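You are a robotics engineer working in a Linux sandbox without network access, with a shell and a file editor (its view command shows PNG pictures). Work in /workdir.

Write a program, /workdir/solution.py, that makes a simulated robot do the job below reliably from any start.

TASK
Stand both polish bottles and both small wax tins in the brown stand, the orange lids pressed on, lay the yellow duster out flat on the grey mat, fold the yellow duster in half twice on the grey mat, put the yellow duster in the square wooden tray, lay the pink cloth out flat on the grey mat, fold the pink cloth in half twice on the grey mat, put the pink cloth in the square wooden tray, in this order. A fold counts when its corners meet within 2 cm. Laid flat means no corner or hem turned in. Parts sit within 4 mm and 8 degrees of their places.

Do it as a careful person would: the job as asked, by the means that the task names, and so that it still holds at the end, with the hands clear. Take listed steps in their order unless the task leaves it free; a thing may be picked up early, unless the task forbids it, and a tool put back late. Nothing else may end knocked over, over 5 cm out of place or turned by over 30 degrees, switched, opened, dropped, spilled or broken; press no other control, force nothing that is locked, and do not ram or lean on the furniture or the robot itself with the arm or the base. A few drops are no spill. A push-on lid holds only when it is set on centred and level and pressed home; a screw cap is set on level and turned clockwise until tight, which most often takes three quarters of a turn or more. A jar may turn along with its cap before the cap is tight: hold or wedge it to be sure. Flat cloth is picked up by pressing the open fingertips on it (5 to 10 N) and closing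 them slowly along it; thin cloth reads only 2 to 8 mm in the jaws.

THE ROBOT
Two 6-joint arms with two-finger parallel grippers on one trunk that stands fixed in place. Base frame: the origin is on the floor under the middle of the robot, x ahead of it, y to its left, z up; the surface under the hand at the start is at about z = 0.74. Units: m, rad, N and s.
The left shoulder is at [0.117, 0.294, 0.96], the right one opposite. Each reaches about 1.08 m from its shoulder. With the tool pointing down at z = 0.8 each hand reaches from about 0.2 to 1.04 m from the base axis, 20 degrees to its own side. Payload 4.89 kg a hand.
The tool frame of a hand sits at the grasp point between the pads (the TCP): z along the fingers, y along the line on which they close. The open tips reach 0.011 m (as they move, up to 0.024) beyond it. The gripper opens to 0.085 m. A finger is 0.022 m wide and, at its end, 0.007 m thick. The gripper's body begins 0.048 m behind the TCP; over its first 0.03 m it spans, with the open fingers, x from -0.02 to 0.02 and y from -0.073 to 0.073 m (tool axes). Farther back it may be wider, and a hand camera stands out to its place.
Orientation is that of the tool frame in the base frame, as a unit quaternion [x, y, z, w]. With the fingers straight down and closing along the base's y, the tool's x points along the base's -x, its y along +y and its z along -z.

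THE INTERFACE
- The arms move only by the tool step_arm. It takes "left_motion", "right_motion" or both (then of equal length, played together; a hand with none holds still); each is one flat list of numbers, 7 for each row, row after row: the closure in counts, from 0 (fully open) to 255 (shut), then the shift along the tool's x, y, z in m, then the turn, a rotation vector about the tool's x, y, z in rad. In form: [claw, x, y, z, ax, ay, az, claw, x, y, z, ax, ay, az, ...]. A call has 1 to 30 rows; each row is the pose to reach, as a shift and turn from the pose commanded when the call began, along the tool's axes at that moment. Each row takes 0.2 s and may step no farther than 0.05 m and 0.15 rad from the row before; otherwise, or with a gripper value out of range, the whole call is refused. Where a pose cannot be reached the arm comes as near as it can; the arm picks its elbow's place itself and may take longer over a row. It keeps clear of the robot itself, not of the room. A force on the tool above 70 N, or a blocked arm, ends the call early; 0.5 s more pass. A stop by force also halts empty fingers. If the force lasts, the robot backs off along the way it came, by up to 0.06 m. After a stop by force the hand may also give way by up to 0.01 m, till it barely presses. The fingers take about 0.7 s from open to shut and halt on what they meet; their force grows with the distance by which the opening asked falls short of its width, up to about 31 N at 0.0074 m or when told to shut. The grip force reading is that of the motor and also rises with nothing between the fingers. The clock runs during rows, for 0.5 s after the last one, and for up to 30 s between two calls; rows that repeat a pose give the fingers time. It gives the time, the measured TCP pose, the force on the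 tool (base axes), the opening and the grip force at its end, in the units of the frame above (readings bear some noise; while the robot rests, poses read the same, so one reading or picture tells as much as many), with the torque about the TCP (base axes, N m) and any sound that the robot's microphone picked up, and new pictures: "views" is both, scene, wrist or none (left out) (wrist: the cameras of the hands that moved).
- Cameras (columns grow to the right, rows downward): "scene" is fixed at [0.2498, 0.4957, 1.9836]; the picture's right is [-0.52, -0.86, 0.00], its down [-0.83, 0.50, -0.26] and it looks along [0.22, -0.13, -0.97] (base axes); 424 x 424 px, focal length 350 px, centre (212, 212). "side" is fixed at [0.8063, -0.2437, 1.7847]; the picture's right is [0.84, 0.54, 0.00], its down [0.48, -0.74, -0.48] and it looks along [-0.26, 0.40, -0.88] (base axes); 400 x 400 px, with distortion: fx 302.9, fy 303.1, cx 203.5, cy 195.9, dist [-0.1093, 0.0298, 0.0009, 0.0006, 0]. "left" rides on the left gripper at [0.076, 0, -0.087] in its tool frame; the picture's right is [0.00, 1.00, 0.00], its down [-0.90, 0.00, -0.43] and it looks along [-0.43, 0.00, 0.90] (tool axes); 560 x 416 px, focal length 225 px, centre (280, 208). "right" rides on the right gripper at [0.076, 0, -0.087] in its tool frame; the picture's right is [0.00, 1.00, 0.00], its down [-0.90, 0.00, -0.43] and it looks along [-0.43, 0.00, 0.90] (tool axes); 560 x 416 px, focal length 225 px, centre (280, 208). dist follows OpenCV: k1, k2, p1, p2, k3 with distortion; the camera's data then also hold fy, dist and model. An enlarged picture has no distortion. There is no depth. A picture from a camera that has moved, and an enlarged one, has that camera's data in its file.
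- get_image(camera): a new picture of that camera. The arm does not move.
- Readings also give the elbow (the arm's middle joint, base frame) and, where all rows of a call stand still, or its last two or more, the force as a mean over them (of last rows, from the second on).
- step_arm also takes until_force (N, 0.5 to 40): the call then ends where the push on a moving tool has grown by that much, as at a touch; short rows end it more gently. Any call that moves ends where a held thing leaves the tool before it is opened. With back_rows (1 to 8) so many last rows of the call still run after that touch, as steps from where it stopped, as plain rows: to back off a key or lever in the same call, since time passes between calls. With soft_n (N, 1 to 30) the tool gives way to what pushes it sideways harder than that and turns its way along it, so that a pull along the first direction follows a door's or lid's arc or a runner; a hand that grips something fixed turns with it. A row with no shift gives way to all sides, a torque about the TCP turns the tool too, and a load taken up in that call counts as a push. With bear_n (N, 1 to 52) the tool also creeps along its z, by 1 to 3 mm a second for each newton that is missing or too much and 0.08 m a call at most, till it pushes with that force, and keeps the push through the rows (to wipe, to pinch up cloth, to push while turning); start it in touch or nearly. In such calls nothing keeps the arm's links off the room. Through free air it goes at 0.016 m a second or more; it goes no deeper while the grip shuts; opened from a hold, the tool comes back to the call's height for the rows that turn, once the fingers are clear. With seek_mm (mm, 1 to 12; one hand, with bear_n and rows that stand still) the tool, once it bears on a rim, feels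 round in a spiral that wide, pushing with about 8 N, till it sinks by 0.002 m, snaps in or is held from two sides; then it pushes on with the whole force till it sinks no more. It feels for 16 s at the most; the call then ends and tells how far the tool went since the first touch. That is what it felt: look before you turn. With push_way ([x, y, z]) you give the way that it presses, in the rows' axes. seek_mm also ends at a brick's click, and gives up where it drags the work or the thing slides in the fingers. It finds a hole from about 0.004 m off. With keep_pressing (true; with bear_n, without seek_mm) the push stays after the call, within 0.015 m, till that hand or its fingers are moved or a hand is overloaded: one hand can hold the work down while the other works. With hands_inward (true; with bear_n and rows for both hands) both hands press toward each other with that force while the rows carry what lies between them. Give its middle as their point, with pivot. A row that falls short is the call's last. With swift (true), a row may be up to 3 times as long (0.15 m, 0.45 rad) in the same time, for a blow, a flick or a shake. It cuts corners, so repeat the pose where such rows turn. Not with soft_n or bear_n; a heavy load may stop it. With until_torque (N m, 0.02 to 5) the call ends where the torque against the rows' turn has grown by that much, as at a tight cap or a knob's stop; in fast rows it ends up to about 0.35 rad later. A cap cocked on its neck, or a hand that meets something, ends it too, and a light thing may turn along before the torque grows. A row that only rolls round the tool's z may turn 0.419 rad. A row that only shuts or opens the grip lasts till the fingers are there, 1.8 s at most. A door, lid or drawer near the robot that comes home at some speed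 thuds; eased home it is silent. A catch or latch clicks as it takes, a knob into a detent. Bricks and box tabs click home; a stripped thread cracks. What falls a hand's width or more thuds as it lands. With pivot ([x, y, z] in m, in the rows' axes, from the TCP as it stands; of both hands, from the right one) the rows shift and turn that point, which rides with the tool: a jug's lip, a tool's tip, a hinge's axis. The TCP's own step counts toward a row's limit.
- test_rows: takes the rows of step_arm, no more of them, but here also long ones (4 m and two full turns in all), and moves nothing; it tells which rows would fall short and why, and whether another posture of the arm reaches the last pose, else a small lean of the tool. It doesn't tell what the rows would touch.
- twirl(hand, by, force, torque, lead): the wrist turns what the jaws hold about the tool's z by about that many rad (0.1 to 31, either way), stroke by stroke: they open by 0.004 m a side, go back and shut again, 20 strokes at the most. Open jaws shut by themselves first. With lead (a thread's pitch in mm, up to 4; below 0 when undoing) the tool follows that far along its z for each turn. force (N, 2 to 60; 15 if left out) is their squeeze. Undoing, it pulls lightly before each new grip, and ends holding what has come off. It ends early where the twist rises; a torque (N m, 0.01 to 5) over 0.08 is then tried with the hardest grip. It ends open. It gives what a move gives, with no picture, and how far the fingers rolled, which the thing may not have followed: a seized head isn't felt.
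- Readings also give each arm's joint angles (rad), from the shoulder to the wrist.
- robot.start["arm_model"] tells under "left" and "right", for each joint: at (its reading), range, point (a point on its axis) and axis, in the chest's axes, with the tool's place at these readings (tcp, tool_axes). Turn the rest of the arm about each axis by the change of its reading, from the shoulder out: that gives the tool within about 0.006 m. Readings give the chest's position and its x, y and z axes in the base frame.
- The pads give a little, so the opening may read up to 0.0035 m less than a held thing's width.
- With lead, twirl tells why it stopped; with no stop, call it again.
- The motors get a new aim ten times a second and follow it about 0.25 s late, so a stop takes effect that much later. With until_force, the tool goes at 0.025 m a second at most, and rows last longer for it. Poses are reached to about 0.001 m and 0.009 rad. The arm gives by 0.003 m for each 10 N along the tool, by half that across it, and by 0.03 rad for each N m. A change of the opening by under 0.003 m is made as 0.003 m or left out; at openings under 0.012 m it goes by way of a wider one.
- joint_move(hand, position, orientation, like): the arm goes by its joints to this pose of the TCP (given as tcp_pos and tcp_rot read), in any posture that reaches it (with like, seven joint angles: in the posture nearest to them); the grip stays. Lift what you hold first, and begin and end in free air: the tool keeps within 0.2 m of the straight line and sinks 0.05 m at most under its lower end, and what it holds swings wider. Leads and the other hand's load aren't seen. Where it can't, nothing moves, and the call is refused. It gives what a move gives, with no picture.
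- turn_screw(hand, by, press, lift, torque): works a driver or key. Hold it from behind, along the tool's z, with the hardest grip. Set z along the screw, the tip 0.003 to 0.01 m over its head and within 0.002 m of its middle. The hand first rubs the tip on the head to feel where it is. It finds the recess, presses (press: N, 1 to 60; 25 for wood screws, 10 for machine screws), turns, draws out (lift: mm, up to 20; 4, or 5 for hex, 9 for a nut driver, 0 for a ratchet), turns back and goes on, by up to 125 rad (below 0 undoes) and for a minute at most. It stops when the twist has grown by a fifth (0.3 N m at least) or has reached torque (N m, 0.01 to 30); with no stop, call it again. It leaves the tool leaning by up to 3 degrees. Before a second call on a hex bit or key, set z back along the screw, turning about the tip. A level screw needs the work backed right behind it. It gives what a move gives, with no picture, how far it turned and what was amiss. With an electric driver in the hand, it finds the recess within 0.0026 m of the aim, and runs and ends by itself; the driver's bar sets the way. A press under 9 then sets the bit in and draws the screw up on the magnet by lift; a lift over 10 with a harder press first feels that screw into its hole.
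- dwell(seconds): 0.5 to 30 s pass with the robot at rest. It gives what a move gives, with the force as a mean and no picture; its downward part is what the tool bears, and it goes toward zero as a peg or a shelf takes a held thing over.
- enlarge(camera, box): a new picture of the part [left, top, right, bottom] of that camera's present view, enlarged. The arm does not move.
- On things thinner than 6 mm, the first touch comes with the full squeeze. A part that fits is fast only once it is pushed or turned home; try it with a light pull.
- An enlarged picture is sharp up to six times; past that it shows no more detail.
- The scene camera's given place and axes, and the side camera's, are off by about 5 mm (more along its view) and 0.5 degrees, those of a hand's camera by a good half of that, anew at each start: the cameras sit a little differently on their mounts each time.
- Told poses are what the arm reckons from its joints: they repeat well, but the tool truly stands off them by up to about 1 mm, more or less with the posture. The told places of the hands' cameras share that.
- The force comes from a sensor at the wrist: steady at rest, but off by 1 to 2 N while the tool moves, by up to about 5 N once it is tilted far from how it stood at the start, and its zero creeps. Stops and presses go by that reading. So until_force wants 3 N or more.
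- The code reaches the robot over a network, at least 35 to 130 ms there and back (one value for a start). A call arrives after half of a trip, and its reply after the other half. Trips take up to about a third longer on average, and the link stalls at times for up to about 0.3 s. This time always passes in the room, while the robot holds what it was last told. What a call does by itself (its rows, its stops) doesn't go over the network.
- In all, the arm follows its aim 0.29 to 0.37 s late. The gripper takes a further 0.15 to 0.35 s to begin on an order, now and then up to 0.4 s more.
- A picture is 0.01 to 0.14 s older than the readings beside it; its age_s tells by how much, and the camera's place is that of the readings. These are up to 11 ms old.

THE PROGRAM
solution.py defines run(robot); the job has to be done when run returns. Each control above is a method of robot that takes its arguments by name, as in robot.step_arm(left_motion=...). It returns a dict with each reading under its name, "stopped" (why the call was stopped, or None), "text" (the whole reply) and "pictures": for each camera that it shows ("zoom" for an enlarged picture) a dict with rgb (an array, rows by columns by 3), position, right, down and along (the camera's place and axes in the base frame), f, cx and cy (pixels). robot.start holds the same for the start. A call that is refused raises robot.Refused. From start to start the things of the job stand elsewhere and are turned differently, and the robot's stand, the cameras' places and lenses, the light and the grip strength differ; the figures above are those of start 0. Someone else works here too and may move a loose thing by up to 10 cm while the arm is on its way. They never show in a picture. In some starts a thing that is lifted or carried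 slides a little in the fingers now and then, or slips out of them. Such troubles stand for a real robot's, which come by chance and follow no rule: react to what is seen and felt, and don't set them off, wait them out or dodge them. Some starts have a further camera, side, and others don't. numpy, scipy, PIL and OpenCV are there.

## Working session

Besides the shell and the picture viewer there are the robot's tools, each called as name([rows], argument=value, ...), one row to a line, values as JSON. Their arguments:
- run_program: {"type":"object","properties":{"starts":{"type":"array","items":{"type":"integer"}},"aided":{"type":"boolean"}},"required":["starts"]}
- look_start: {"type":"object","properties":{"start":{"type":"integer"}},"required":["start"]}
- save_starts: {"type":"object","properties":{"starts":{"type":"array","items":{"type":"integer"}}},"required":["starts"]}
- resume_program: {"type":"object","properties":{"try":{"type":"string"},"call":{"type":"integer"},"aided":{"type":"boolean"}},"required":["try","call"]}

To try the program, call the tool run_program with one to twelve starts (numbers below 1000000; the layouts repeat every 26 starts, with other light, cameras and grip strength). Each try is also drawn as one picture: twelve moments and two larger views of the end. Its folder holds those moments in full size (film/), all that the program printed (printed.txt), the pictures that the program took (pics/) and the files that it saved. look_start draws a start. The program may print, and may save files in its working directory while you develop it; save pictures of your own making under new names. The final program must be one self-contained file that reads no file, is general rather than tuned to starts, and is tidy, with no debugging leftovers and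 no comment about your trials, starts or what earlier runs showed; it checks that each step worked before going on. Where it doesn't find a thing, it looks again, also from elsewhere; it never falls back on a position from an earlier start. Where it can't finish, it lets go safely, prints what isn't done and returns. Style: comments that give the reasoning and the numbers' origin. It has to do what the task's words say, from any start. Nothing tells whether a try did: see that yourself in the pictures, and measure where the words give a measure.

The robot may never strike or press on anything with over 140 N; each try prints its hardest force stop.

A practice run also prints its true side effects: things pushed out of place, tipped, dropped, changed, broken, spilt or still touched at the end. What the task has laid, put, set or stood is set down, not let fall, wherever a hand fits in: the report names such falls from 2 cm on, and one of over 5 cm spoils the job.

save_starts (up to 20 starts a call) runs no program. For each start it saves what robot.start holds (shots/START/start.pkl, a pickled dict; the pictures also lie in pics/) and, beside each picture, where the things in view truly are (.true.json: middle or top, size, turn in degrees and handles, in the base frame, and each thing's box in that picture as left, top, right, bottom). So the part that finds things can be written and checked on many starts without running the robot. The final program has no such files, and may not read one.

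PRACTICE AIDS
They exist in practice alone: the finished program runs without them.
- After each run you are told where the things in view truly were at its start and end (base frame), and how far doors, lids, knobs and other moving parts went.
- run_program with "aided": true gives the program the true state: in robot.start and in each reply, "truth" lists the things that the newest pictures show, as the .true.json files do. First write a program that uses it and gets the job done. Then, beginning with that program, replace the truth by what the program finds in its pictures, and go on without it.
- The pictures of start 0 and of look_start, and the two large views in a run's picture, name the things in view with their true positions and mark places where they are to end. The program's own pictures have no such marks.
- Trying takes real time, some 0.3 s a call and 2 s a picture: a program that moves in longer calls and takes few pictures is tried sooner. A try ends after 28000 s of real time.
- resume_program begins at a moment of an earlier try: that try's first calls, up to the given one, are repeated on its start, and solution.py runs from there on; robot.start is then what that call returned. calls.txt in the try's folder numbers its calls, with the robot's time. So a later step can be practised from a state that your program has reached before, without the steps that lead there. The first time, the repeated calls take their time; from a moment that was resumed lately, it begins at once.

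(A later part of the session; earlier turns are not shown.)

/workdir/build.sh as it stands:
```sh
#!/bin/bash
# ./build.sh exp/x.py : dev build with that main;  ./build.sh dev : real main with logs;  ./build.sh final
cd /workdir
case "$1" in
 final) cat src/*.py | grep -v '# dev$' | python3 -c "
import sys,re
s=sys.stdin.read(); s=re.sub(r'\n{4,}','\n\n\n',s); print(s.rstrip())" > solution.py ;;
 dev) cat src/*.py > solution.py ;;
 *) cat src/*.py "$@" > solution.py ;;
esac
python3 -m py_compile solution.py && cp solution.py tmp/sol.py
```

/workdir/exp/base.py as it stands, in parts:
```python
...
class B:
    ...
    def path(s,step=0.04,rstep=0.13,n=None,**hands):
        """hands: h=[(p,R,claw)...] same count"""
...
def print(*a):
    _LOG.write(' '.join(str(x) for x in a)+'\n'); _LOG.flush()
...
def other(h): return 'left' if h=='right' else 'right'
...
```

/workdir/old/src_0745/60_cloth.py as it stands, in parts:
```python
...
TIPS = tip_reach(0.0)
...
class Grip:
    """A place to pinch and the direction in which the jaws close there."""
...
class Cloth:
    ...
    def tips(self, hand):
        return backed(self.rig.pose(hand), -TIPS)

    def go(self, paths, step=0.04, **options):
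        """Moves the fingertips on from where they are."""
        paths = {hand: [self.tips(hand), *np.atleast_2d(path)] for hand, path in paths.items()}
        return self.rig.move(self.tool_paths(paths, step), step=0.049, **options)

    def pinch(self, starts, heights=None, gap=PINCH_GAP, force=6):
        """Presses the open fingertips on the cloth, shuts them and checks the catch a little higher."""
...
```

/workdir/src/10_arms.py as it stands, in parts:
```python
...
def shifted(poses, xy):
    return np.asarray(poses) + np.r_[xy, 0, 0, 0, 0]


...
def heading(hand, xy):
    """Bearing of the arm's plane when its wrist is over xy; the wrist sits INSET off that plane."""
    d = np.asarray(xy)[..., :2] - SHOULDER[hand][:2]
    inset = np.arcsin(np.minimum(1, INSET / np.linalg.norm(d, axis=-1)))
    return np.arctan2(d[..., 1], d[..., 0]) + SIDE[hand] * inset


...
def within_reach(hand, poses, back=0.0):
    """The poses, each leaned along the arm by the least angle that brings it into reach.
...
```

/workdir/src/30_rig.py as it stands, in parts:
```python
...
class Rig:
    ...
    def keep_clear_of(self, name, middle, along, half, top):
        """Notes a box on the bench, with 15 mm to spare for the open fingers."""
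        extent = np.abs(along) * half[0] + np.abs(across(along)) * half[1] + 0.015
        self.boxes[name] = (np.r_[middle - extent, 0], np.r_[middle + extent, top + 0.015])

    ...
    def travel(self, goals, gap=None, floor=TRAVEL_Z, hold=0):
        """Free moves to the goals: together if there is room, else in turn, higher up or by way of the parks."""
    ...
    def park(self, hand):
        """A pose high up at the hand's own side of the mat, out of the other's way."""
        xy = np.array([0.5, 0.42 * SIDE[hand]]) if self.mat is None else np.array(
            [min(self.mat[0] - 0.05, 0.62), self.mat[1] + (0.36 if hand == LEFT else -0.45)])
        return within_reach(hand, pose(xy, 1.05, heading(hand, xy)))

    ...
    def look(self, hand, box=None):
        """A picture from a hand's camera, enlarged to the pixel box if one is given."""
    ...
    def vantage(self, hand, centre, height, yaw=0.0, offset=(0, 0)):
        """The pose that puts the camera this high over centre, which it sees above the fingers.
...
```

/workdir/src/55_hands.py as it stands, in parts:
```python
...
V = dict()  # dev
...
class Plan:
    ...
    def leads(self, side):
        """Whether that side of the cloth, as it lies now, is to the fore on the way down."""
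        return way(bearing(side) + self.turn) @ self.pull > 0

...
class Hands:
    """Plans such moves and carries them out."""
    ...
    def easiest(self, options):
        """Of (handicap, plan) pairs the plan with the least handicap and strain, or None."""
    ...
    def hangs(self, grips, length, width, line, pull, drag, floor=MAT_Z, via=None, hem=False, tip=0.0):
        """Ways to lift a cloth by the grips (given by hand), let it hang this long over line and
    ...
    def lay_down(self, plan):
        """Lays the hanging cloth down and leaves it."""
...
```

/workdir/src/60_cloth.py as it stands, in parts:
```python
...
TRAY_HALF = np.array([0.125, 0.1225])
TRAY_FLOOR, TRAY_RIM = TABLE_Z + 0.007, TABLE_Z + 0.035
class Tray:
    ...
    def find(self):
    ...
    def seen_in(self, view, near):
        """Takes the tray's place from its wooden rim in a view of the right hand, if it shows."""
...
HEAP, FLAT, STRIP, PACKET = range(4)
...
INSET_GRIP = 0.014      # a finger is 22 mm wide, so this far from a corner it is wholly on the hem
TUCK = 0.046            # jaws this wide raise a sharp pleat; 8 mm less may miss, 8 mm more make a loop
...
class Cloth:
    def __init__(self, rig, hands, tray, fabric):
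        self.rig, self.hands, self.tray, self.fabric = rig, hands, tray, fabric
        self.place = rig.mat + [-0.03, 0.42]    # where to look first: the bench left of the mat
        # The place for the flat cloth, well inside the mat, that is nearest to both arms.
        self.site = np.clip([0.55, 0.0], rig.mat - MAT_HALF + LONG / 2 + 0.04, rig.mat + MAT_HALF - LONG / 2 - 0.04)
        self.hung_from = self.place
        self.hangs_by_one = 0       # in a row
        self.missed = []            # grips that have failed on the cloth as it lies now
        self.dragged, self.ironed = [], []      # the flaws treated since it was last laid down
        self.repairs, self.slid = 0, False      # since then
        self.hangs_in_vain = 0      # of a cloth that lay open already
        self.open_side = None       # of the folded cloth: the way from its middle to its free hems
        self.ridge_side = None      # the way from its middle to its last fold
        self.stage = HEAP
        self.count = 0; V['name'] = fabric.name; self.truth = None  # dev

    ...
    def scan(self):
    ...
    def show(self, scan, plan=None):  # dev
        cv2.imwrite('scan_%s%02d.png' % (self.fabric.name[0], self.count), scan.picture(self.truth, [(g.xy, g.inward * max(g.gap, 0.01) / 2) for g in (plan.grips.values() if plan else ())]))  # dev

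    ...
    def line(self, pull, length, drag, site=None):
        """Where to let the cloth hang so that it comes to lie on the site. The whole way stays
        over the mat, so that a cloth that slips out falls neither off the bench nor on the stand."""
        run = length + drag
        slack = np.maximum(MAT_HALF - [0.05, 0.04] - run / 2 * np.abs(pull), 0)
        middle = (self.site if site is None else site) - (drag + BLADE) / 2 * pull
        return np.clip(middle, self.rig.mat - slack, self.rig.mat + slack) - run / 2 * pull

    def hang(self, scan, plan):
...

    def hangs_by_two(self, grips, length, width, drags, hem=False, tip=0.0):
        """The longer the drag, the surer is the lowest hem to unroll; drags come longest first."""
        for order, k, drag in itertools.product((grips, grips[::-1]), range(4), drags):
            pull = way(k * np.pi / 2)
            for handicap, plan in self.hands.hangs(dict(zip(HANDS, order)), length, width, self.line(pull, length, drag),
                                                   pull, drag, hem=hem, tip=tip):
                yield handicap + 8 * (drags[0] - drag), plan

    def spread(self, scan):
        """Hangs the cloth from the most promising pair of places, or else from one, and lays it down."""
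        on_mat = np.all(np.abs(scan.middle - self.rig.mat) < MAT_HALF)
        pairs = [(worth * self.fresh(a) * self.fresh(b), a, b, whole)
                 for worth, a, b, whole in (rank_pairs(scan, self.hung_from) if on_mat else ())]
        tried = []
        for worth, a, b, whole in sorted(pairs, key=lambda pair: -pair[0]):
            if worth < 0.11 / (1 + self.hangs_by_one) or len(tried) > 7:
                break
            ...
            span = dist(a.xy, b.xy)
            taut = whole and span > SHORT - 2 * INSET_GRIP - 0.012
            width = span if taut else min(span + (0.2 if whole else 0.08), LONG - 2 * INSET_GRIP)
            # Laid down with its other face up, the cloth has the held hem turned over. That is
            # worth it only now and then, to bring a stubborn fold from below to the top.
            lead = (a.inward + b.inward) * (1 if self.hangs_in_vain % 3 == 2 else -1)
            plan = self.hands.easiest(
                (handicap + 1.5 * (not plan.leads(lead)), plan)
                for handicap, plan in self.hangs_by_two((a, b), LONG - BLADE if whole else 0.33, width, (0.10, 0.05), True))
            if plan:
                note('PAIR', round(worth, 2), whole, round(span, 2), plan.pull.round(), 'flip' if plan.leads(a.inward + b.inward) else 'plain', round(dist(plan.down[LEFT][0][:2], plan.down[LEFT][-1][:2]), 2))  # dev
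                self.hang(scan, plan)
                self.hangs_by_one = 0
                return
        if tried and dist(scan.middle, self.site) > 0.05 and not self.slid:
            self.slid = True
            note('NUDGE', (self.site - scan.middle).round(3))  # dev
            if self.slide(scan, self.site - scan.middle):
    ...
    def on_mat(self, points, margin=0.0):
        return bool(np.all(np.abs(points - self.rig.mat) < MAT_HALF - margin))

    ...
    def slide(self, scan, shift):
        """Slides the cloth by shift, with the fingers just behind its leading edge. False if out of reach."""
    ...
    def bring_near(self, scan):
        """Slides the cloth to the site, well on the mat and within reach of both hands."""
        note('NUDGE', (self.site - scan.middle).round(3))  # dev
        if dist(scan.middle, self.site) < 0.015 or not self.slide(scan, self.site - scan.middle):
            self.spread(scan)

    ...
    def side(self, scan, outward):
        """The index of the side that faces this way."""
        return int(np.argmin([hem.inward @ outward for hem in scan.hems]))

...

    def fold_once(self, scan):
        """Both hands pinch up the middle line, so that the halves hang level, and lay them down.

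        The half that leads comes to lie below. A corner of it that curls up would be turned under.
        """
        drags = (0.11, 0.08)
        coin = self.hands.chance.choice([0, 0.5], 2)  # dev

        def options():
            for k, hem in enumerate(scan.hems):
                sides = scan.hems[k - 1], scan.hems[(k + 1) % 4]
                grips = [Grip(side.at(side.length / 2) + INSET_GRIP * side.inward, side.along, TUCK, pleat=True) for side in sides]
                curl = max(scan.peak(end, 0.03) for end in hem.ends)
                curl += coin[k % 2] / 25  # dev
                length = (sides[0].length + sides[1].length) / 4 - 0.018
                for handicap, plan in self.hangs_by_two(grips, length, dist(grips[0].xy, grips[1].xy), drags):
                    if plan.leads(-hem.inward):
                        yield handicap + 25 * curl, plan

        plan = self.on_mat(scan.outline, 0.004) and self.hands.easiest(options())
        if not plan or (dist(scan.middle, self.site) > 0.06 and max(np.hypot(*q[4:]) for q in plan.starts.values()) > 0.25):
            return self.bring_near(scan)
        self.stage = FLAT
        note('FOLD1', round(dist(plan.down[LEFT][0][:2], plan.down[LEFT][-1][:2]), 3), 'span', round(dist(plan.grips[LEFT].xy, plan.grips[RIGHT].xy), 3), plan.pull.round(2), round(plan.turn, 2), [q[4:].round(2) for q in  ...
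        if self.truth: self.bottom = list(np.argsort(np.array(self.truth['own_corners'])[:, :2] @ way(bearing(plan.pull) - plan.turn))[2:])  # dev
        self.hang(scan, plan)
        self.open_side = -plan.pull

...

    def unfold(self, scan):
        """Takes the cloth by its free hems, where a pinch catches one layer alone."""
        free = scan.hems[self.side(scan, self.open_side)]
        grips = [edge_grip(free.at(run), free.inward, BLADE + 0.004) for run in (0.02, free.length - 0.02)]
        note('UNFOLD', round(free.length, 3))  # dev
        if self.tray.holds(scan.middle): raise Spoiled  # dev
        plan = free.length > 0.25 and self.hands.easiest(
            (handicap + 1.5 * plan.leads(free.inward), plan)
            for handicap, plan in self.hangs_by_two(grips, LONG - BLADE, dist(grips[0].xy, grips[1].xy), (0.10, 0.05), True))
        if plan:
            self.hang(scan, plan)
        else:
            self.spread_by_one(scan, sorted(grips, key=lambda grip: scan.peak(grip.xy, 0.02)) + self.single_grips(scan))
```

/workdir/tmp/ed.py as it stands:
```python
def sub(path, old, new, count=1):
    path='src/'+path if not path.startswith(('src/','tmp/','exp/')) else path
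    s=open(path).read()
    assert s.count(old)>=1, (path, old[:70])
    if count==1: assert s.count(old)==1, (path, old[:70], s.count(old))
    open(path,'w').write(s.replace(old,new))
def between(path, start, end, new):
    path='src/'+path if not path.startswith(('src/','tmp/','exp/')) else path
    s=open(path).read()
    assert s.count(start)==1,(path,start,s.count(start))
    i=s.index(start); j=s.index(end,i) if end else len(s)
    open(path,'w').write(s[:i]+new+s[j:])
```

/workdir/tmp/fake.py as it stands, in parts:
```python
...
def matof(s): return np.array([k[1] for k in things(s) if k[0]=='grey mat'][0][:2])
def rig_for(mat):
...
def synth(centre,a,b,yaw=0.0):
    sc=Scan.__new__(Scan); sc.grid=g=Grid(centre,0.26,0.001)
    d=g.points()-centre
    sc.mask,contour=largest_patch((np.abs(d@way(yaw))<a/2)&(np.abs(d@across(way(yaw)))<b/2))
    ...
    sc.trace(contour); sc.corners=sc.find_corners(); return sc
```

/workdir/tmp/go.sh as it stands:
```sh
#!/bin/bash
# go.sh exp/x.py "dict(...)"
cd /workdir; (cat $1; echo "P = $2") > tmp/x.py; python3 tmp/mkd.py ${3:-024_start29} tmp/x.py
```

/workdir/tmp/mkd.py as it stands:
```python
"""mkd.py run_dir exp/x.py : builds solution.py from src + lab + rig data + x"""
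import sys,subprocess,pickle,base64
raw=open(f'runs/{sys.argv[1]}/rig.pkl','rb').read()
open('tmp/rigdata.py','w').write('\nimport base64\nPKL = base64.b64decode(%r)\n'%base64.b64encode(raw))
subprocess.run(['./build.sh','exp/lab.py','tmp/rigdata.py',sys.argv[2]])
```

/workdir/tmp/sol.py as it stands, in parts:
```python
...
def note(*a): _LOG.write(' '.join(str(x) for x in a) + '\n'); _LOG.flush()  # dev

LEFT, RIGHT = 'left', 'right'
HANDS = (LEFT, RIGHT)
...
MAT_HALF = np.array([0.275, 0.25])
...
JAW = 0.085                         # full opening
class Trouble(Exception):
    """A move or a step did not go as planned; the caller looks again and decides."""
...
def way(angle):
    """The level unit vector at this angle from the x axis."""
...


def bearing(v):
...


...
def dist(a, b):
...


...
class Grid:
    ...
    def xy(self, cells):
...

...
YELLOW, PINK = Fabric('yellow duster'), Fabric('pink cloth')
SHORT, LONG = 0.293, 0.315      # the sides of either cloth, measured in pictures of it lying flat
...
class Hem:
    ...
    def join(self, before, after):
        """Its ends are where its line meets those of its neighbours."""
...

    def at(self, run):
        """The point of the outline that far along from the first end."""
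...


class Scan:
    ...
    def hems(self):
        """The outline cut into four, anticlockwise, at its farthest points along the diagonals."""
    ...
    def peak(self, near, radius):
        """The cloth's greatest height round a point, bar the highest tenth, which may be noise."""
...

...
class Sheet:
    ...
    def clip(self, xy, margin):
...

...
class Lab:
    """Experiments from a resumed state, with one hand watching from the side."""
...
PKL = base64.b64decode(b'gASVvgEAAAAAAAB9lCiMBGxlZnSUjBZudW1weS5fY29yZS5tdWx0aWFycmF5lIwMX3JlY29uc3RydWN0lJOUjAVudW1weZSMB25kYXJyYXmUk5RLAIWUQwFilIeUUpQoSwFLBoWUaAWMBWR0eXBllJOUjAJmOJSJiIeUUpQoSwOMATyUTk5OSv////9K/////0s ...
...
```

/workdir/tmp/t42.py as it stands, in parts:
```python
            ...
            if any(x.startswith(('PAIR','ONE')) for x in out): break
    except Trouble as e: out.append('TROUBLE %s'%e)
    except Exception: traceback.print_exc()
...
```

```bash
cd /workdir && python3 - <<'EOF'
import sys; sys.path.insert(0,'tmp')
from ed import *
between('60_cloth.py', "    def hangs_by_two(self", "    def spread(self", '''    def hangs_by_two(self, grips, length, width, drags, pulls=range(4), site=None, **options):
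        """The longer the drag, the surer is the lowest hem to unroll; drags come longest first.
        pulls are counted in quarter turns from straight ahead."""
        for order, k, drag in itertools.product((grips, grips[::-1]), pulls, drags):
            pull = way(k * np.pi / 2)
            for handicap, plan in self.hands.hangs(dict(zip(HANDS, order)), length, width, self.line(pull, length, drag, site),
                                                   pull, drag, **options):
                yield handicap + 8 * (drags[0] - drag), plan

''')
sub('60_cloth.py', "width, (0.10, 0.05), True))\n            if plan:", "width, (0.10, 0.05), hem=True))\n            if plan:")
sub('60_cloth.py', "(0.10, 0.05), True))\n        if plan:", "(0.10, 0.05), hem=True))\n        if plan:")
between('60_cloth.py', "    def fold_once(self", "    def unfold(self", '''    def halvings(self, grips, length, pulls, site=None):
        """Ways to hang the cloth from its middle line and lay it down, for less and less tip."""
        for tip in (1.1, 0.9, 0.6, 0.0):
            yield list(self.hangs_by_two(grips, length / 2 - 0.018, dist(grips[0].xy, grips[1].xy), (0.11, 0.08), pulls, site, tip=tip))

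    def fold_once(self, scan):
        """Both hands pinch up the middles of the long hems, so that the halves hang level, and lay
        them down sideways: only a strip that lies lengthwise can be taken by both hands again.

        The half that leads comes to lie below. A corner of it that curls up would be turned under.
        """
        k = int(scan.hems[1].length + scan.hems[3].length > scan.hems[0].length + scan.hems[2].length)
        grips = [Grip(hem.at(hem.length / 2) + INSET_GRIP * hem.inward, hem.along, TUCK, pleat=True) for hem in scan.hems[k::2]]
        curls = [(hem, max(scan.peak(end, 0.03) for end in hem.ends)) for hem in scan.hems[1 - k::2]]
        plan = None
        for options in self.halvings(grips, LONG, (1, 3)) if self.on_mat(scan.outline, 0.004) else ():
            plan = plan or self.hands.easiest((handicap + 25 * curl, option) for handicap, option in options
                                              for hem, curl in curls if option.leads(-hem.inward))
        if not plan or (dist(scan.middle, self.site) > 0.06 and max(np.hypot(*q[4:]) for q in plan.starts.values()) > 0.25):
            return self.bring_near(scan)
        self.stage = FLAT
        note('FOLD1', 'tip', plan.tip, round(dist(plan.down[LEFT][0][:2], plan.down[LEFT][-1][:2]), 3), 'span', round(dist(plan.grips[LEFT].xy, plan.grips[RIGHT].xy), 3), plan.pull.round(2), round(plan.turn, 2), [q[4:].round(2) for q in plan.starts.values()])  # dev
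        self.hang(scan, plan)
        self.open_side = -plan.pull

    def fold_again(self, scan):
        """The same across the strip, laid down toward the robot and within the right arm's reach.

        Right on the first fold a pinch twists the halves, so that hand keeps 36 mm away from it.
        """
        closed = scan.hems[self.side(scan, -self.open_side)]
        free = scan.hems[self.side(scan, self.open_side)]
        grips = [Grip(hem.at(hem.length / 2) + inset * hem.inward, hem.along, 0.04, 10)
                 for hem, inset in ((closed, 0.036), (free, INSET_GRIP))]
        site = np.clip([0.55, -0.05], self.rig.mat - MAT_HALF + 0.12, self.rig.mat + MAT_HALF - 0.12)
        plan = None
        for options in self.halvings(grips, SHORT, (2,), site):
            plan = plan or self.hands.easiest(options)
        if not plan:
            if dist(scan.middle, self.site) > 0.02 and self.slide(scan, self.site - scan.middle):
                return
            raise Trouble('no second fold is within reach')
        note('FOLD2', 'tip', plan.tip, round(dist(plan.down[LEFT][0][:2], plan.down[LEFT][-1][:2]), 3), 'span', round(dist(plan.grips[LEFT].xy, plan.grips[RIGHT].xy), 3), plan.pull.round(2), round(plan.turn, 2), [q[4:].round(2) for q in plan.starts.values()])  # dev
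        self.hang(scan, plan)
        self.closed_side = way(bearing(-closed.inward) + plan.turn)
        self.ridge_side, self.open_side = plan.pull, -plan.pull

    def stow(self, scan):
        """The right hand takes the second fold by its middle, which holds all four layers and
        lets them hang square, and lays the cloth in the tray."""
        rig, tray = self.rig, self.tray
        tray.find()
        S = V['stow']() if callable(V.get('stow')) else V.get('stow', {})  # dev
        V['end'] = S.get('end', 0.5)  # dev
        ridge = scan.hems[self.side(scan, self.ridge_side if S.get('kind', 'ridge') == 'ridge' else self.closed_side)]
        grip = Grip(ridge.at(ridge.length / 2) + S.get('inset', 0.013) * ridge.inward, ridge.inward, S.get('gap', 0.042), S.get('force', 10))
        length = ((scan.outline - ridge.middle) @ ridge.inward).max() - 0.015
        # The hems come down 15 mm inside one wall, and the open fingers end 8 mm short of the other.
        start, end = -0.100, S.get('stop', 0.075)
        rig.boxes.pop('tray')
        try:
            plan = None
            for tip in S.get('tips', (1.0, 0.7, 0.4, 0.0)):
                plan = plan or self.hands.easiest(
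                    (handicap, option) for pull in way(bearing(tray.along) + np.arange(4) * np.pi / 2).T
                    for handicap, option in self.hands.hangs({RIGHT: grip}, length, 0, tray.middle + start * pull, pull, end - start - length,
                                                             tray.level, np.array([tray.middle[0], grip.xy[1]]), tip=tip)
                    if not option.leads(grip.inward))
            if not plan:
                raise Trouble('the way to the tray is out of reach')
            note('STOW', S, 'tip', plan.tip, plan.pull.round(2), round(plan.turn, 2), round(length, 3), plan.starts[RIGHT][4:].round(2), within_reach(RIGHT, plan.down[RIGHT], TIPS)[[0, -1], 4:].round(2).tolist())  # dev
            self.show(scan, plan)  # dev
            self.hands.pinch(plan)
            self.hands.go(plan.up, 0.03)
            # Someone may have moved the tray meanwhile.
            before = tray.middle
            view = rig.look(RIGHT)
            pickle.dump((view.picture, rig.mount[RIGHT], rig.grey[RIGHT], tray.middle, tray.along, [t for t in rig.truth or [] if 'tray' in t['name']]), open('over_%s%02d.pkl' % (self.fabric.name[0], self.count), 'wb'))  # dev
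            if tray.seen_in(view, before) and dist(tray.middle, before) > 0.02:
                note('TRAYMOVED', tray.middle - before)  # dev
                plan.down[RIGHT] = shifted(plan.down[RIGHT], tray.middle - before)
                self.hands.go({RIGHT: shifted(self.hands.tips(RIGHT), tray.middle - before)})
            self.hands.lay_down(plan)
        finally:
            V['end'] = 0.5  # dev
            rig.keep_clear_of('tray', tray.middle, tray.along, TRAY_HALF, TRAY_RIM)
        self.ridge_side, self.closed_side = (way(bearing(side) + plan.turn) for side in (self.ridge_side, self.closed_side))
        self.open_side = -self.ridge_side
        self.place = self.hung_from = tray.middle

''')
sub('60_cloth.py', "        self.stage = HEAP\n        self.count = 0", "        self.closed_side = None     # and to its first fold\n        self.stage = HEAP\n        self.count = 0")
EOF
cat > tmp/t22.py <<'EOF'
from fake import *
import traceback
out=[]
sol.note=lambda *a: out.append(' '.join(map(str,a))) if not str(a[0]).startswith(('  bear','  shut','  lifted','  laid','  ironed','  stretch','  !!','  plans')) else None
class P: pass
for s in map(int,sys.argv[1:]):
    mat=matof(s); print('==',s,mat)
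    for rep in range(2):
        rig=rig_for(mat); tray=Tray(rig); tray.middle,tray.along=mat+[0.18,-0.415],way(1.5)
        tray.find=lambda: rig.travel({LEFT: rig.park(LEFT), RIGHT: rig.vantage(RIGHT, tray.middle, 0.42, heading(RIGHT, tray.middle))}, JAW, hold=2)
        tray.seen_in=lambda *a: False
        v=P(); v.picture=None; rig.look=lambda *a: v; rig.grey={RIGHT:0}; rig.truth=[]
        h=Hands(rig); h.chance=np.random.default_rng(s)
        c=Cloth(rig,h,tray,PINK); out.clear(); T=time.time()
        try:
            sc=synth(c.site,0.292,0.313,0.05+rep*np.pi/2)
            c.fold_once(sc)
            if c.open_side is None: raise Trouble('no fold1')
            y=bearing(c.open_side); sc=synth(c.place,0.158,0.293,y)
            c.fold_again(sc)
            sc=synth(c.place,0.148,0.158,bearing(c.ridge_side))
            out.append('onmat %s %s'%(c.on_mat(sc.outline),(c.place-mat).round(2)))
            c.stow(sc)
        except Trouble as e: out.append('TROUBLE %s'%e)
        except Exception: traceback.print_exc()
        print('  ',' | '.join(x.strip().replace('array','') for x in out),'%.1fs'%(time.time()-T))
EOF
./build.sh dev; export PYTHONPATH=$PYTHONPATH:tmp; (python3 tmp/t22.py 0 1 2 3 4 5 6 7 8 9 10 11 12 > tmp/a.txt 2>&1 &  python3 tmp/t22.py 13 14 15 16 17 18 19 20 21 22 23 24 25 > tmp/b.txt 2>&1; wait); cat tmp/a.txt tmp/b.txt | sed -e 's/  */ /g' | cut -c1-330
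```

```text
== 0 [0.605 0.405]
 FOLD1 tip 1.1 0.255 span 0.262 [-0. -1.] -0.05 [([0., 0.]), ([0., 0.])] | FOLD2 tip 0.9 0.243 span 0.106 [-1. 0.] -0.0 [([-0. , -0.35]), ([0. , 0.35])] | onmat True [-0.06 -0.13] | STOW {} tip 1.0 [0.07 1. ] -1.64 0.131 [0. 0.] [[0.07, -0.96], [0.18, -0.4]] 1.2s
 FOLD1 tip 1.1 0.255 span 0.262 [-0. -1.] -1.62 [([0., 0.]), ([-0., 0.])] | FOLD2 tip 0.9 0.243 span 0.106 [-1. 0.] -0.0 [([-0. , -0.35]), ([0. , 0.35])] | onmat True [-0.06 -0.13] | STOW {} tip 1.0 [0.07 1. ] -1.64 0.131 [0. 0.] [[0.07, -0.96], [0.18, -0.4]] 1.5s
== 1 [0.755 0.205]
 FOLD1 tip 1.1 0.255 span 0.262 [-0. -1.] -0.05 [([0., 0.]), ([0., 0.])] | FOLD2 tip 1.1 0.243 span 0.106 [-1. 0.] -0.0 [([-0. , -0.35]), ([0. , 0.35])] | onmat True [-0.16 -0.13] | STOW {} tip 1.0 [0.07 1. ] -1.64 0.131 [0. 0.] [[0.15, -1.0], [0.28, -0.44]] 1.3s
 FOLD1 tip 1.1 0.255 span 0.262 [0. 1.] -1.62 [([0., 0.]), ([-0., 0.])] | FOLD2 tip 1.1 0.243 span 0.106 [-1. 0.] 0.01 [([ 0. , -0.35]), ([-0. , 0.35])] | onmat True [-0.16 -0.13] | STOW {} tip 1.0 [0.07 1. ] -1.64 0.131 [0. 0.] [[0.15, -1.0], [0.28, -0.44]] 1.3s
== 2 [0.555 0.505]
 FOLD1 tip 0.0 0.255 span 0.262 [0. 1.] -0.05 [([0., 0.]), ([0.33, 0.02])] | travel 0.002 1 | FOLD2 tip 0.9 0.243 span 0.106 [-1. 0.] 0.01 [([ 0. , -0.35]), ([-0. , 0.35])] | onmat True [-0.01 -0.13] | STOW {} tip 1.0 [0.07 1. ] -1.64 0.131 [-0. 0.] [[0.17, -0.9], [0.27, -0.31]] 3.1s
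 FOLD1 tip 0.0 0.225 span 0.262 [0. 1.] -1.62 [([0., 0.]), ([-0., 0.])] | FOLD2 tip 0.9 0.243 span 0.106 [-1. 0.] 0.01 [([ 0. , -0.35]), ([0. , 0.35])] | onmat True [-0.01 -0.13] | STOW {} tip 1.0 [0.07 1. ] -1.64 0.131 [-0. 0.] [[0.17, -0.9], [0.27, -0.31]] 4.1s
== 3 [0.605 0.355]
 FOLD1 tip 1.1 0.255 span 0.262 [-0. -1.] -0.05 [([0., 0.]), ([0., 0.])] | FOLD2 tip 0.9 0.243 span 0.106 [-1. 0.] -0.0 [([ 0. , -0.35]), ([0. , 0.35])] | onmat True [-0.06 -0.13] | STOW {} tip 1.0 [0.07 1. ] -1.64 0.131 [-0. 0.] [[-0.05, -0.99], [0.08, -0.45]] 1.2s
 FOLD1 tip 1.1 0.254 span 0.262 [-0. -1.] -1.62 [([0., 0.]), ([-0., 0.])] | FOLD2 tip 0.9 0.243 span 0.106 [-1. 0.] -0.0 [([ 0. , -0.35]), ([0. , 0.35])] | onmat True [-0.06 -0.13] | STOW {} tip 1.0 [0.07 1. ] -1.64 0.131 [-0. 0.] [[-0.05, -0.99], [0.08, -0.45]] 1.4s
== 4 [0.855 0.005]
 FOLD1 tip 1.1 0.225 span 0.262 [0. 1.] -0.05 [([0.22, 0.01]), ([0., 0.])] | FOLD2 tip 1.1 0.244 span 0.107 [-1. 0.] -0.01 [([ 0. , -0.35]), ([0. , 0.35])] | onmat True [-0.16 -0.06] | STOW {} tip 0.7 [0.07 1. ] -1.64 0.131 [0. 0.] [[0.34, -0.79], [0.39, -0.37]] 1.5s
 FOLD1 tip 1.1 0.225 span 0.262 [-0. -1.] 1.52 [([0., 0.]), ([ 0., -0.])] | FOLD2 tip 1.1 0.244 span 0.107 [-1. 0.] -0.0 [([-0. , -0.35]), ([0. , 0.35])] | onmat True [-0.16 -0.06] | STOW {} tip 0.7 [0.07 1. ] -1.64 0.131 [0. 0.] [[0.34, -0.79], [0.39, -0.37]] 1.6s
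== 5 [0.655 0.405]
 FOLD1 tip 1.1 0.255 span 0.262 [-0. -1.] -0.05 [([0., 0.]), ([0., 0.])] | FOLD2 tip 1.1 0.243 span 0.106 [-1. 0.] -0.0 [([-0. , -0.35]), ([0. , 0.35])] | onmat True [-0.11 -0.13] | STOW {} tip 1.0 [0.07 1. ] -1.64 0.131 [0. 0.] [[0.2, -0.94], [0.31, -0.35]] 1.1s
 FOLD1 tip 1.1 0.255 span 0.262 [-0. -1.] -1.62 [([0., 0.]), ([-0., 0.])] | FOLD2 tip 1.1 0.243 span 0.106 [-1. 0.] -0.0 [([-0. , -0.35]), ([0. , 0.35])] | onmat True [-0.11 -0.13] | STOW {} tip 1.0 [0.07 1. ] -1.64 0.131 [0. 0.] [[0.2, -0.94], [0.31, -0.35]] 1.4s
== 6 [0.705 0.405]
 FOLD1 tip 1.1 0.255 span 0.262 [-0. -1.] -0.05 [([0., 0.]), ([0., 0.])] | FOLD2 tip 1.1 0.243 span 0.106 [-1. 0.] -0.0 [([-0. , -0.35]), ([0. , 0.35])] | onmat True [-0.16 -0.13] | STOW {} tip 1.0 [-0.07 -1. ] 1.5 0.131 [-0. 0.] [[0.07, 1.0], [0.04, 0.5]] 1.1s
 FOLD1 tip 1.1 0.255 span 0.262 [-0. -1.] -1.62 [([0., 0.]), ([-0., 0.])] | FOLD2 tip 1.1 0.243 span 0.106 [-1. 0.] -0.0 [([-0. , -0.35]), ([0. , 0.35])] | onmat True [-0.16 -0.13] | STOW {} tip 1.0 [-0.07 -1. ] 1.5 0.131 [-0. 0.] [[0.07, 1.0], [0.04, 0.5]] 1.4s
== 7 [0.655 0.005]
 FOLD1 tip 1.1 0.255 span 0.262 [0. 1.] -0.05 [([0., 0.]), ([0., 0.])] | FOLD2 tip 1.1 0.243 span 0.106 [-1. 0.] -0.0 [([ 0. , -0.35]), ([-0. , 0.35])] | onmat True [-0.11 -0.06] | STOW {} tip 1.0 [0.07 1. ] -1.64 0.131 [-0. 0.] [[-0.07, -1.0], [-0.04, -0.5]] 1.3s
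 FOLD1 tip 1.1 0.255 span 0.262 [0. 1.] 1.52 [([0., 0.]), ([ 0., -0.])] | FOLD2 tip 1.1 0.243 span 0.106 [-1. 0.] -0.0 [([ 0. , -0.35]), ([-0. , 0.35])] | onmat True [-0.11 -0.06] | STOW {} tip 1.0 [0.07 1. ] -1.64 0.131 [-0. 0.] [[-0.07, -1.0], [-0.04, -0.5]] 1.3s
== 8 [0.655 0.455]
 FOLD1 tip 1.1 0.225 span 0.262 [-0. -1.] -0.05 [([0., 0.]), ([0., 0.])] | FOLD2 tip 1.1 0.214 span 0.106 [-1. 0.] -0.0 [([-0. , -0.35]), ([0. , 0.35])] | onmat True [-0.11 -0.13] | STOW {} tip 1.0 [0.07 1. ] -1.64 0.131 [-0. 0.] [[0.31, -0.89], [0.43, -0.27]] 1.2s
 FOLD1 tip 1.1 0.225 span 0.262 [-0. -1.] -1.62 [([0., 0.]), ([-0., 0.])] | FOLD2 tip 1.1 0.214 span 0.106 [-1. 0.] -0.0 [([-0. , -0.35]), ([0. , 0.35])] | onmat True [-0.11 -0.13] | STOW {} tip 1.0 [0.07 1. ] -1.64 0.131 [-0. 0.] [[0.31, -0.89], [0.43, -0.27]] 1.5s
== 9 [0.655 0.405]
 FOLD1 tip 1.1 0.255 span 0.262 [-0. -1.] -0.05 [([0., 0.]), ([0., 0.])] | FOLD2 tip 1.1 0.243 span 0.106 [-1. 0.] -0.0 [([-0. , -0.35]), ([0. , 0.35])] | onmat True [-0.11 -0.13] | STOW {} tip 1.0 [0.07 1. ] -1.64 0.131 [0. 0.] [[0.2, -0.94], [0.31, -0.35]] 1.1s
 FOLD1 tip 1.1 0.255 span 0.262 [-0. -1.] -1.62 [([0., 0.]), ([-0., 0.])] | FOLD2 tip 1.1 0.243 span 0.106 [-1. 0.] -0.0 [([-0. , -0.35]), ([0. , 0.35])] | onmat True [-0.11 -0.13] | STOW {} tip 1.0 [0.07 1. ] -1.64 0.131 [0. 0.] [[0.2, -0.94], [0.31, -0.35]] 1.4s
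== 10 [0.555 0.455]
 FOLD1 tip 0.9 0.225 span 0.262 [-0. -1.] -0.05 [([0., 0.]), ([0., 0.])] | FOLD2 tip 0.9 0.243 span 0.106 [-1. 0.] -0.0 [([-0. , -0.35]), ([0. , 0.35])] | onmat True [-0.01 -0.13] | STOW {} tip 1.0 [0.07 1. ] -1.64 0.131 [-0. 0.] [[0.04, -0.96], [0.16, -0.39]] 1.7s
 FOLD1 tip 0.9 0.225 span 0.262 [-0. -1.] -1.62 [([0., 0.]), ([-0., 0.])] | FOLD2 tip 0.9 0.243 span 0.106 [-1. 0.] -0.0 [([-0. , -0.35]), ([0. , 0.35])] | onmat True [-0.01 -0.13] | STOW {} tip 1.0 [0.07 1. ] -1.64 0.131 [-0. 0.] [[0.04, -0.96], [0.16, -0.39]] 2.8s
== 11 [0.555 0.405]
 FOLD1 tip 0.9 0.255 span 0.262 [-0. -1.] -0.05 [([0., 0.]), ([0., 0.])] | FOLD2 tip 0.9 0.243 span 0.106 [-1. 0.] -0.0 [([-0. , -0.35]), ([0. , 0.35])] | onmat True [-0.01 -0.13] | STOW {} tip 1.0 [0.07 1. ] -1.64 0.131 [0. 0.] [[-0.07, -1.0], [0.05, -0.45]] 1.5s
 FOLD1 tip 0.9 0.255 span 0.262 [-0. -1.] -1.62 [([0., 0.]), ([-0., 0.])] | FOLD2 tip 0.9 0.243 span 0.106 [-1. 0.] -0.0 [([-0. , -0.35]), ([0. , 0.35])] | onmat True [-0.01 -0.13] | STOW {} tip 1.0 [0.07 1. ] -1.64 0.131 [0. 0.] [[-0.07, -1.0], [0.05, -0.45]] 2.7s
== 12 [0.555 0.405]
 FOLD1 tip 0.9 0.255 span 0.262 [-0. -1.] -0.05 [([0., 0.]), ([0., 0.])] | FOLD2 tip 0.9 0.243 span 0.106 [-1. 0.] -0.0 [([-0. , -0.35]), ([0. , 0.35])] | onmat True [-0.01 -0.13] | STOW {} tip 1.0 [-0.07 -1. ] 1.5 0.131 [-0. 0.] [[0.07, 1.0], [0.04, 0.5]] 1.5s
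 FOLD1 tip 0.9 0.255 span 0.262 [-0. -1.] -1.62 [([0., 0.]), ([-0., 0.])] | FOLD2 tip 0.9 0.243 span 0.106 [-1. 0.] -0.0 [([-0. , -0.35]), ([0. , 0.35])] | onmat True [-0.01 -0.13] | STOW {} tip 1.0 [0.07 1. ] -1.64 0.131 [0. 0.] [[-0.07, -1.0], [0.05, -0.45]] 2.6s
== 13 [0.855 0.005]
 FOLD1 tip 1.1 0.225 span 0.262 [0. 1.] -0.05 [([0.22, 0.01]), ([0., 0.])] | FOLD2 tip 1.1 0.244 span 0.107 [-1. 0.] -0.01 [([ 0. , -0.35]), ([0. , 0.35])] | onmat True [-0.16 -0.06] | STOW {} tip 0.7 [0.07 1. ] -1.64 0.131 [0. 0.] [[0.34, -0.79], [0.39, -0.37]] 1.6s
 FOLD1 tip 1.1 0.225 span 0.262 [-0. -1.] 1.52 [([0., 0.]), ([ 0., -0.])] | FOLD2 tip 1.1 0.244 span 0.107 [-1. 0.] -0.0 [([-0. , -0.35]), ([0. , 0.35])] | onmat True [-0.16 -0.06] | STOW {} tip 0.7 [0.07 1. ] -1.64 0.131 [0. 0.] [[0.34, -0.79], [0.39, -0.37]] 1.6s
== 14 [0.605 0.355]
 FOLD1 tip 1.1 0.255 span 0.262 [-0. -1.] -0.05 [([0., 0.]), ([0., 0.])] | FOLD2 tip 0.9 0.243 span 0.106 [-1. 0.] -0.0 [([ 0. , -0.35]), ([0. , 0.35])] | onmat True [-0.06 -0.13] | STOW {} tip 1.0 [0.07 1. ] -1.64 0.131 [-0. 0.] [[-0.05, -0.99], [0.08, -0.45]] 1.2s
 FOLD1 tip 1.1 0.254 span 0.262 [-0. -1.] -1.62 [([0., 0.]), ([-0., 0.])] | FOLD2 tip 0.9 0.243 span 0.106 [-1. 0.] -0.0 [([ 0. , -0.35]), ([0. , 0.35])] | onmat True [-0.06 -0.13] | STOW {} tip 1.0 [0.07 1. ] -1.64 0.131 [-0. 0.] [[-0.05, -0.99], [0.08, -0.45]] 1.4s
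== 15 [0.855 0.005]
 FOLD1 tip 1.1 0.225 span 0.262 [0. 1.] -0.05 [([0.22, 0.01]), ([0., 0.])] | FOLD2 tip 1.1 0.244 span 0.107 [-1. 0.] -0.01 [([ 0. , -0.35]), ([0. , 0.35])] | onmat True [-0.16 -0.06] | STOW {} tip 0.7 [0.07 1. ] -1.64 0.131 [0. 0.] [[0.34, -0.79], [0.39, -0.37]] 1.5s
 FOLD1 tip 1.1 0.225 span 0.262 [-0. -1.] 1.52 [([0., 0.]), ([ 0., -0.])] | FOLD2 tip 1.1 0.244 span 0.107 [-1. 0.] -0.0 [([-0. , -0.35]), ([0. , 0.35])] | onmat True [-0.16 -0.06] | STOW {} tip 0.7 [0.07 1. ] -1.64 0.131 [0. 0.] [[0.34, -0.79], [0.39, -0.37]] 1.7s
== 16 [0.555 0.455]
 FOLD1 tip 0.9 0.225 span 0.262 [-0. -1.] -0.05 [([0., 0.]), ([0., 0.])] | FOLD2 tip 0.9 0.243 span 0.106 [-1. 0.] -0.0 [([-0. , -0.35]), ([0. , 0.35])] | onmat True [-0.01 -0.13] | STOW {} tip 1.0 [0.07 1. ] -1.64 0.131 [-0. 0.] [[0.04, -0.96], [0.16, -0.39]] 1.6s
 FOLD1 tip 0.9 0.225 span 0.262 [-0. -1.] -1.62 [([0., 0.]), ([-0., 0.])] | FOLD2 tip 0.9 0.243 span 0.106 [-1. 0.] -0.0 [([-0. , -0.35]), ([0. , 0.35])] | onmat True [-0.01 -0.13] | STOW {} tip 1.0 [0.07 1. ] -1.64 0.131 [-0. 0.] [[0.04, -0.96], [0.16, -0.39]] 2.7s
== 17 [0.555 0.405]
 FOLD1 tip 0.9 0.255 span 0.262 [-0. -1.] -0.05 [([0., 0.]), ([0., 0.])] | FOLD2 tip 0.9 0.243 span 0.106 [-1. 0.] -0.0 [([-0. , -0.35]), ([0. , 0.35])] | onmat True [-0.01 -0.13] | STOW {} tip 1.0 [0.07 1. ] -1.64 0.131 [0. 0.] [[-0.07, -1.0], [0.05, -0.45]] 1.4s
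 FOLD1 tip 0.9 0.255 span 0.262 [-0. -1.] -1.62 [([0., 0.]), ([-0., 0.])] | FOLD2 tip 0.9 0.243 span 0.106 [-1. 0.] -0.0 [([-0. , -0.35]), ([0. , 0.35])] | onmat True [-0.01 -0.13] | STOW {} tip 1.0 [0.07 1. ] -1.64 0.131 [0. 0.] [[-0.07, -1.0], [0.05, -0.45]] 2.5s
== 18 [0.705 0.355]
 FOLD1 tip 1.1 0.255 span 0.262 [-0. -1.] -0.05 [([0., 0.]), ([0., 0.])] | FOLD2 tip 1.1 0.243 span 0.106 [-1. 0.] -0.0 [([-0. , -0.35]), ([-0. , 0.35])] | onmat True [-0.16 -0.13] | STOW {} tip 1.0 [0.07 1. ] -1.64 0.131 [-0. 0.] [[0.25, -0.95], [0.38, -0.35]] 1.1s
 FOLD1 tip 1.1 0.254 span 0.262 [-0. -1.] -1.62 [([0., 0.]), ([-0., 0.])] | FOLD2 tip 1.1 0.243 span 0.106 [-1. 0.] -0.0 [([-0. , -0.35]), ([-0. , 0.35])] | onmat True [-0.16 -0.13] | STOW {} tip 1.0 [0.07 1. ] -1.64 0.131 [-0. 0.] [[0.25, -0.95], [0.38, -0.35]] 1.4s
== 19 [0.505 0.355]
 FOLD1 tip 0.9 0.255 span 0.262 [-0. -1.] -0.05 [([0., 0.]), ([0., 0.])] | FOLD2 tip 0.6 0.243 span 0.106 [-1. 0.] -0.0 [([ 0. , -0.35]), ([0. , 0.35])] | onmat True [ 0.03 -0.13] | STOW {} tip 1.0 [0.07 1. ] -1.64 0.131 [-0. 0.] [[-0.07, -1.0], [-0.04, -0.5]] 1.7s
 FOLD1 tip 0.9 0.254 span 0.262 [-0. -1.] -1.62 [([0., 0.]), ([-0., 0.])] | FOLD2 tip 0.6 0.243 span 0.106 [-1. 0.] -0.0 [([ 0. , -0.35]), ([0. , 0.35])] | onmat True [ 0.03 -0.13] | STOW {} tip 1.0 [0.07 1. ] -1.64 0.131 [-0. 0.] [[-0.07, -1.0], [-0.04, -0.5]] 2.5s
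== 20 [0.605 0.455]
 FOLD1 tip 1.1 0.225 span 0.262 [-0. -1.] -0.05 [([0., 0.]), ([0., 0.])] | FOLD2 tip 0.9 0.243 span 0.106 [-1. 0.] -0.0 [([-0. , -0.35]), ([0. , 0.35])] | onmat True [-0.06 -0.13] | STOW {} tip 1.0 [0.07 1. ] -1.64 0.131 [-0. 0.] [[0.18, -0.92], [0.28, -0.33]] 1.3s
 FOLD1 tip 1.1 0.225 span 0.262 [-0. -1.] -1.62 [([0., 0.]), ([-0., 0.])] | FOLD2 tip 0.9 0.243 span 0.106 [-1. 0.] -0.0 [([-0. , -0.35]), ([0. , 0.35])] | onmat True [-0.06 -0.13] | STOW {} tip 1.0 [0.07 1. ] -1.64 0.131 [-0. 0.] [[0.18, -0.92], [0.28, -0.33]] 1.7s
== 21 [0.555 0.405]
 FOLD1 tip 0.9 0.255 span 0.262 [-0. -1.] -0.05 [([0., 0.]), ([0., 0.])] | FOLD2 tip 0.9 0.243 span 0.106 [-1. 0.] -0.0 [([-0. , -0.35]), ([0. , 0.35])] | onmat True [-0.01 -0.13] | STOW {} tip 1.0 [0.07 1. ] -1.64 0.131 [0. 0.] [[-0.07, -1.0], [0.05, -0.45]] 1.5s
 FOLD1 tip 0.9 0.255 span 0.262 [-0. -1.] -1.62 [([0., 0.]), ([-0., 0.])] | FOLD2 tip 0.9 0.243 span 0.106 [-1. 0.] -0.0 [([-0. , -0.35]), ([0. , 0.35])] | onmat True [-0.01 -0.13] | STOW {} tip 1.0 [0.07 1. ] -1.64 0.131 [0. 0.] [[-0.07, -1.0], [0.05, -0.45]] 2.6s
== 22 [0.655 0.455]
 FOLD1 tip 1.1 0.225 span 0.262 [-0. -1.] -0.05 [([0., 0.]), ([0., 0.])] | FOLD2 tip 1.1 0.214 span 0.106 [-1. 0.] -0.0 [([-0. , -0.35]), ([0. , 0.35])] | onmat True [-0.11 -0.13] | STOW {} tip 1.0 [0.07 1. ] -1.64 0.131 [-0. 0.] [[0.31, -0.89], [0.43, -0.27]] 1.2s
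 FOLD1 tip 1.1 0.225 span 0.262 [-0. -1.] -1.62 [([0., 0.]), ([-0., 0.])] | FOLD2 tip 1.1 0.214 span 0.106 [-1. 0.] -0.0 [([-0. , -0.35]), ([0. , 0.35])] | onmat True [-0.11 -0.13] | STOW {} tip 1.0 [0.07 1. ] -1.64 0.131 [-0. 0.] [[0.31, -0.89], [0.43, -0.27]] 1.5s
== 23 [0.705 0.055]
 FOLD1 tip 1.1 0.255 span 0.262 [-0. -1.] -0.05 [([0., 0.]), ([0., 0.])] | FOLD2 tip 1.1 0.243 span 0.106 [-1. 0.] -0.0 [([ 0. , -0.35]), ([0. , 0.35])] | onmat True [-0.16 -0.11] | STOW {} tip 1.0 [0.07 1. ] -1.64 0.131 [-0. 0.] [[-0.07, -1.0], [-0.04, -0.5]] 1.2s
 FOLD1 tip 1.1 0.255 span 0.262 [-0. -1.] 1.52 [([0., 0.]), ([ 0., -0.])] | FOLD2 tip 1.1 0.243 span 0.106 [-1. 0.] -0.0 [([ 0. , -0.35]), ([0. , 0.35])] | onmat True [-0.16 -0.11] | STOW {} tip 1.0 [0.07 1. ] -1.64 0.131 [-0. 0.] [[-0.07, -1.0], [-0.04, -0.5]] 1.3s
== 24 [0.555 0.455]
 FOLD1 tip 0.9 0.225 span 0.262 [-0. -1.] -0.05 [([0., 0.]), ([0., 0.])] | FOLD2 tip 0.9 0.243 span 0.106 [-1. 0.] -0.0 [([-0. , -0.35]), ([0. , 0.35])] | onmat True [-0.01 -0.13] | STOW {} tip 1.0 [0.07 1. ] -1.64 0.131 [-0. 0.] [[0.04, -0.96], [0.16, -0.39]] 1.6s
 FOLD1 tip 0.9 0.225 span 0.262 [-0. -1.] -1.62 [([0., 0.]), ([-0., 0.])] | FOLD2 tip 0.9 0.243 span 0.106 [-1. 0.] -0.0 [([-0. , -0.35]), ([0. , 0.35])] | onmat True [-0.01 -0.13] | STOW {} tip 1.0 [0.07 1. ] -1.64 0.131 [-0. 0.] [[0.04, -0.96], [0.16, -0.39]] 2.8s
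== 25 [0.555 0.505]
 FOLD1 tip 0.0 0.225 span 0.262 [0. 1.] -0.05 [([0., 0.]), ([0.33, 0.02])] | travel 0.002 1 | FOLD2 tip 0.9 0.243 span 0.106 [-1. 0.] 0.01 [([ 0. , -0.35]), ([0. , 0.35])] | onmat True [-0.01 -0.13] | STOW {} tip 1.0 [0.07 1. ] -1.64 0.131 [-0. 0.] [[0.17, -0.9], [0.27, -0.31]] 3.2s
 FOLD1 tip 0.0 0.255 span 0.262 [0. 1.] -1.62 [([0., 0.]), ([-0., 0.])] | FOLD2 tip 0.9 0.243 span 0.106 [-1. 0.] 0.01 [([ 0. , -0.35]), ([-0. , 0.35])] | onmat True [-0.01 -0.13] | STOW {} tip 1.0 [0.07 1. ] -1.64 0.131 [-0. 0.] [[0.17, -0.9], [0.27, -0.31]] 4.2s
```

```bash
cd /workdir && cat > exp/f2.py <<'EOF'


def run(robot):
    L = Lab(robot, PKL, YELLOW, (0.575, 0.385)); rig, hands, c = L.rig, L.hands, L.c
    V.update(P); V['peek'] = True
    c.open_side = way(-np.pi / 2)
    c.fold_again(c.scan())
    c.stow(c.scan())
    c.scan()
EOF
tmp/go.sh exp/f2.py "dict(stow=dict())" 037_start113
```

```text
(no output)
```

resume_program(try="037_start113", call=267, aided=true)

```text
start 113: the program ran to its end; ended at 564 s after 69 calls; force stops 0; side effects: none; picture: runs/049_start113/film.png
truly, at the start (base frame, m): small wax tin middle [0.36, 0.072, 0.758], turned 33.0 degrees; polish bottle middle [0.481, 0.022, 0.783], turned -169.0 degrees; small wax tin middle [0.563, 0.095, 0.758], turned -160.0 degrees; polish bottle middle [0.541, -0.034, 0.783], turned -99.0 degrees; orange tin lid middle [0.469, 0.096, 0.747], turned 127.0 degrees; orange tin lid middle [0.432, -0.102, 0.747], turned 65.0 degrees; yellow duster middle [0.475, 0.861, 0.761], its own corners [[0.472, 0.739, 0.743], [0.523, 0.826, 0.741], [0.427, 0.95, 0.755], [0.488, 0.778, 0.763]], 19% lying open; grey mat top [0.655, 0.405, 0.742], turned -90.0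 degrees; cloth tray top [0.831, -0.023, 0.747], turned -90.0 degrees; pink cloth middle [0.726, 0.82, 0.763], its own corners [[0.723, 0.935, 0.751], [0.726, 0.842, 0.741], [0.691, 0.797, 0.767], [0.702, 0.894, 0.742]], 24% lying open; brown polish stand middle [0.64, -0.006, 0.755], turned -90.0 degrees; square wooden tray middle [0.831, -0.023, 0.757], turned -90.0 degrees
truly, at the end (base frame, m): small wax tin middle [0.641, 0.086, 0.772], turned 33.0 degrees; polish bottle middle [0.641, -0.048, 0.797], turned -170.0 degrees; small wax tin middle [0.641, 0.016, 0.772], turned -82.0 degrees; polish bottle middle [0.64, -0.106, 0.797], turned -103.0 degrees; orange tin lid middle [0.642, 0.016, 0.787], turned 125.0 degrees; orange tin lid middle [0.641, 0.086, 0.786], turned 68.0 degrees; yellow duster middle [0.836, 0.002, 0.758], its own corners [[0.758, -0.069, 0.748], [0.791, -0.079, 0.748], [0.795, -0.09, 0.748], [0.809, -0.09, 0.752]], 25% lying open; grey mat top [0.655, 0.405, 0.742], turned -90.0 degrees; cloth tray top [0.831, -0.022, 0.747], turned -90.0 degrees; pink cloth middle [0.726, 0.82, 0.763], its own corners [[0.723, 0.935, 0.751], [0.726, 0.842, 0.741], [0.691, 0.797, 0.767], [0.702, 0.894, 0.742]], 24% lying open; square wooden tray middle [0.831, -0.022, 0.757], turned -90.0 degrees; brown polish stand middle [0.64, -0.006, 0.755], turned -90.0 degrees
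```

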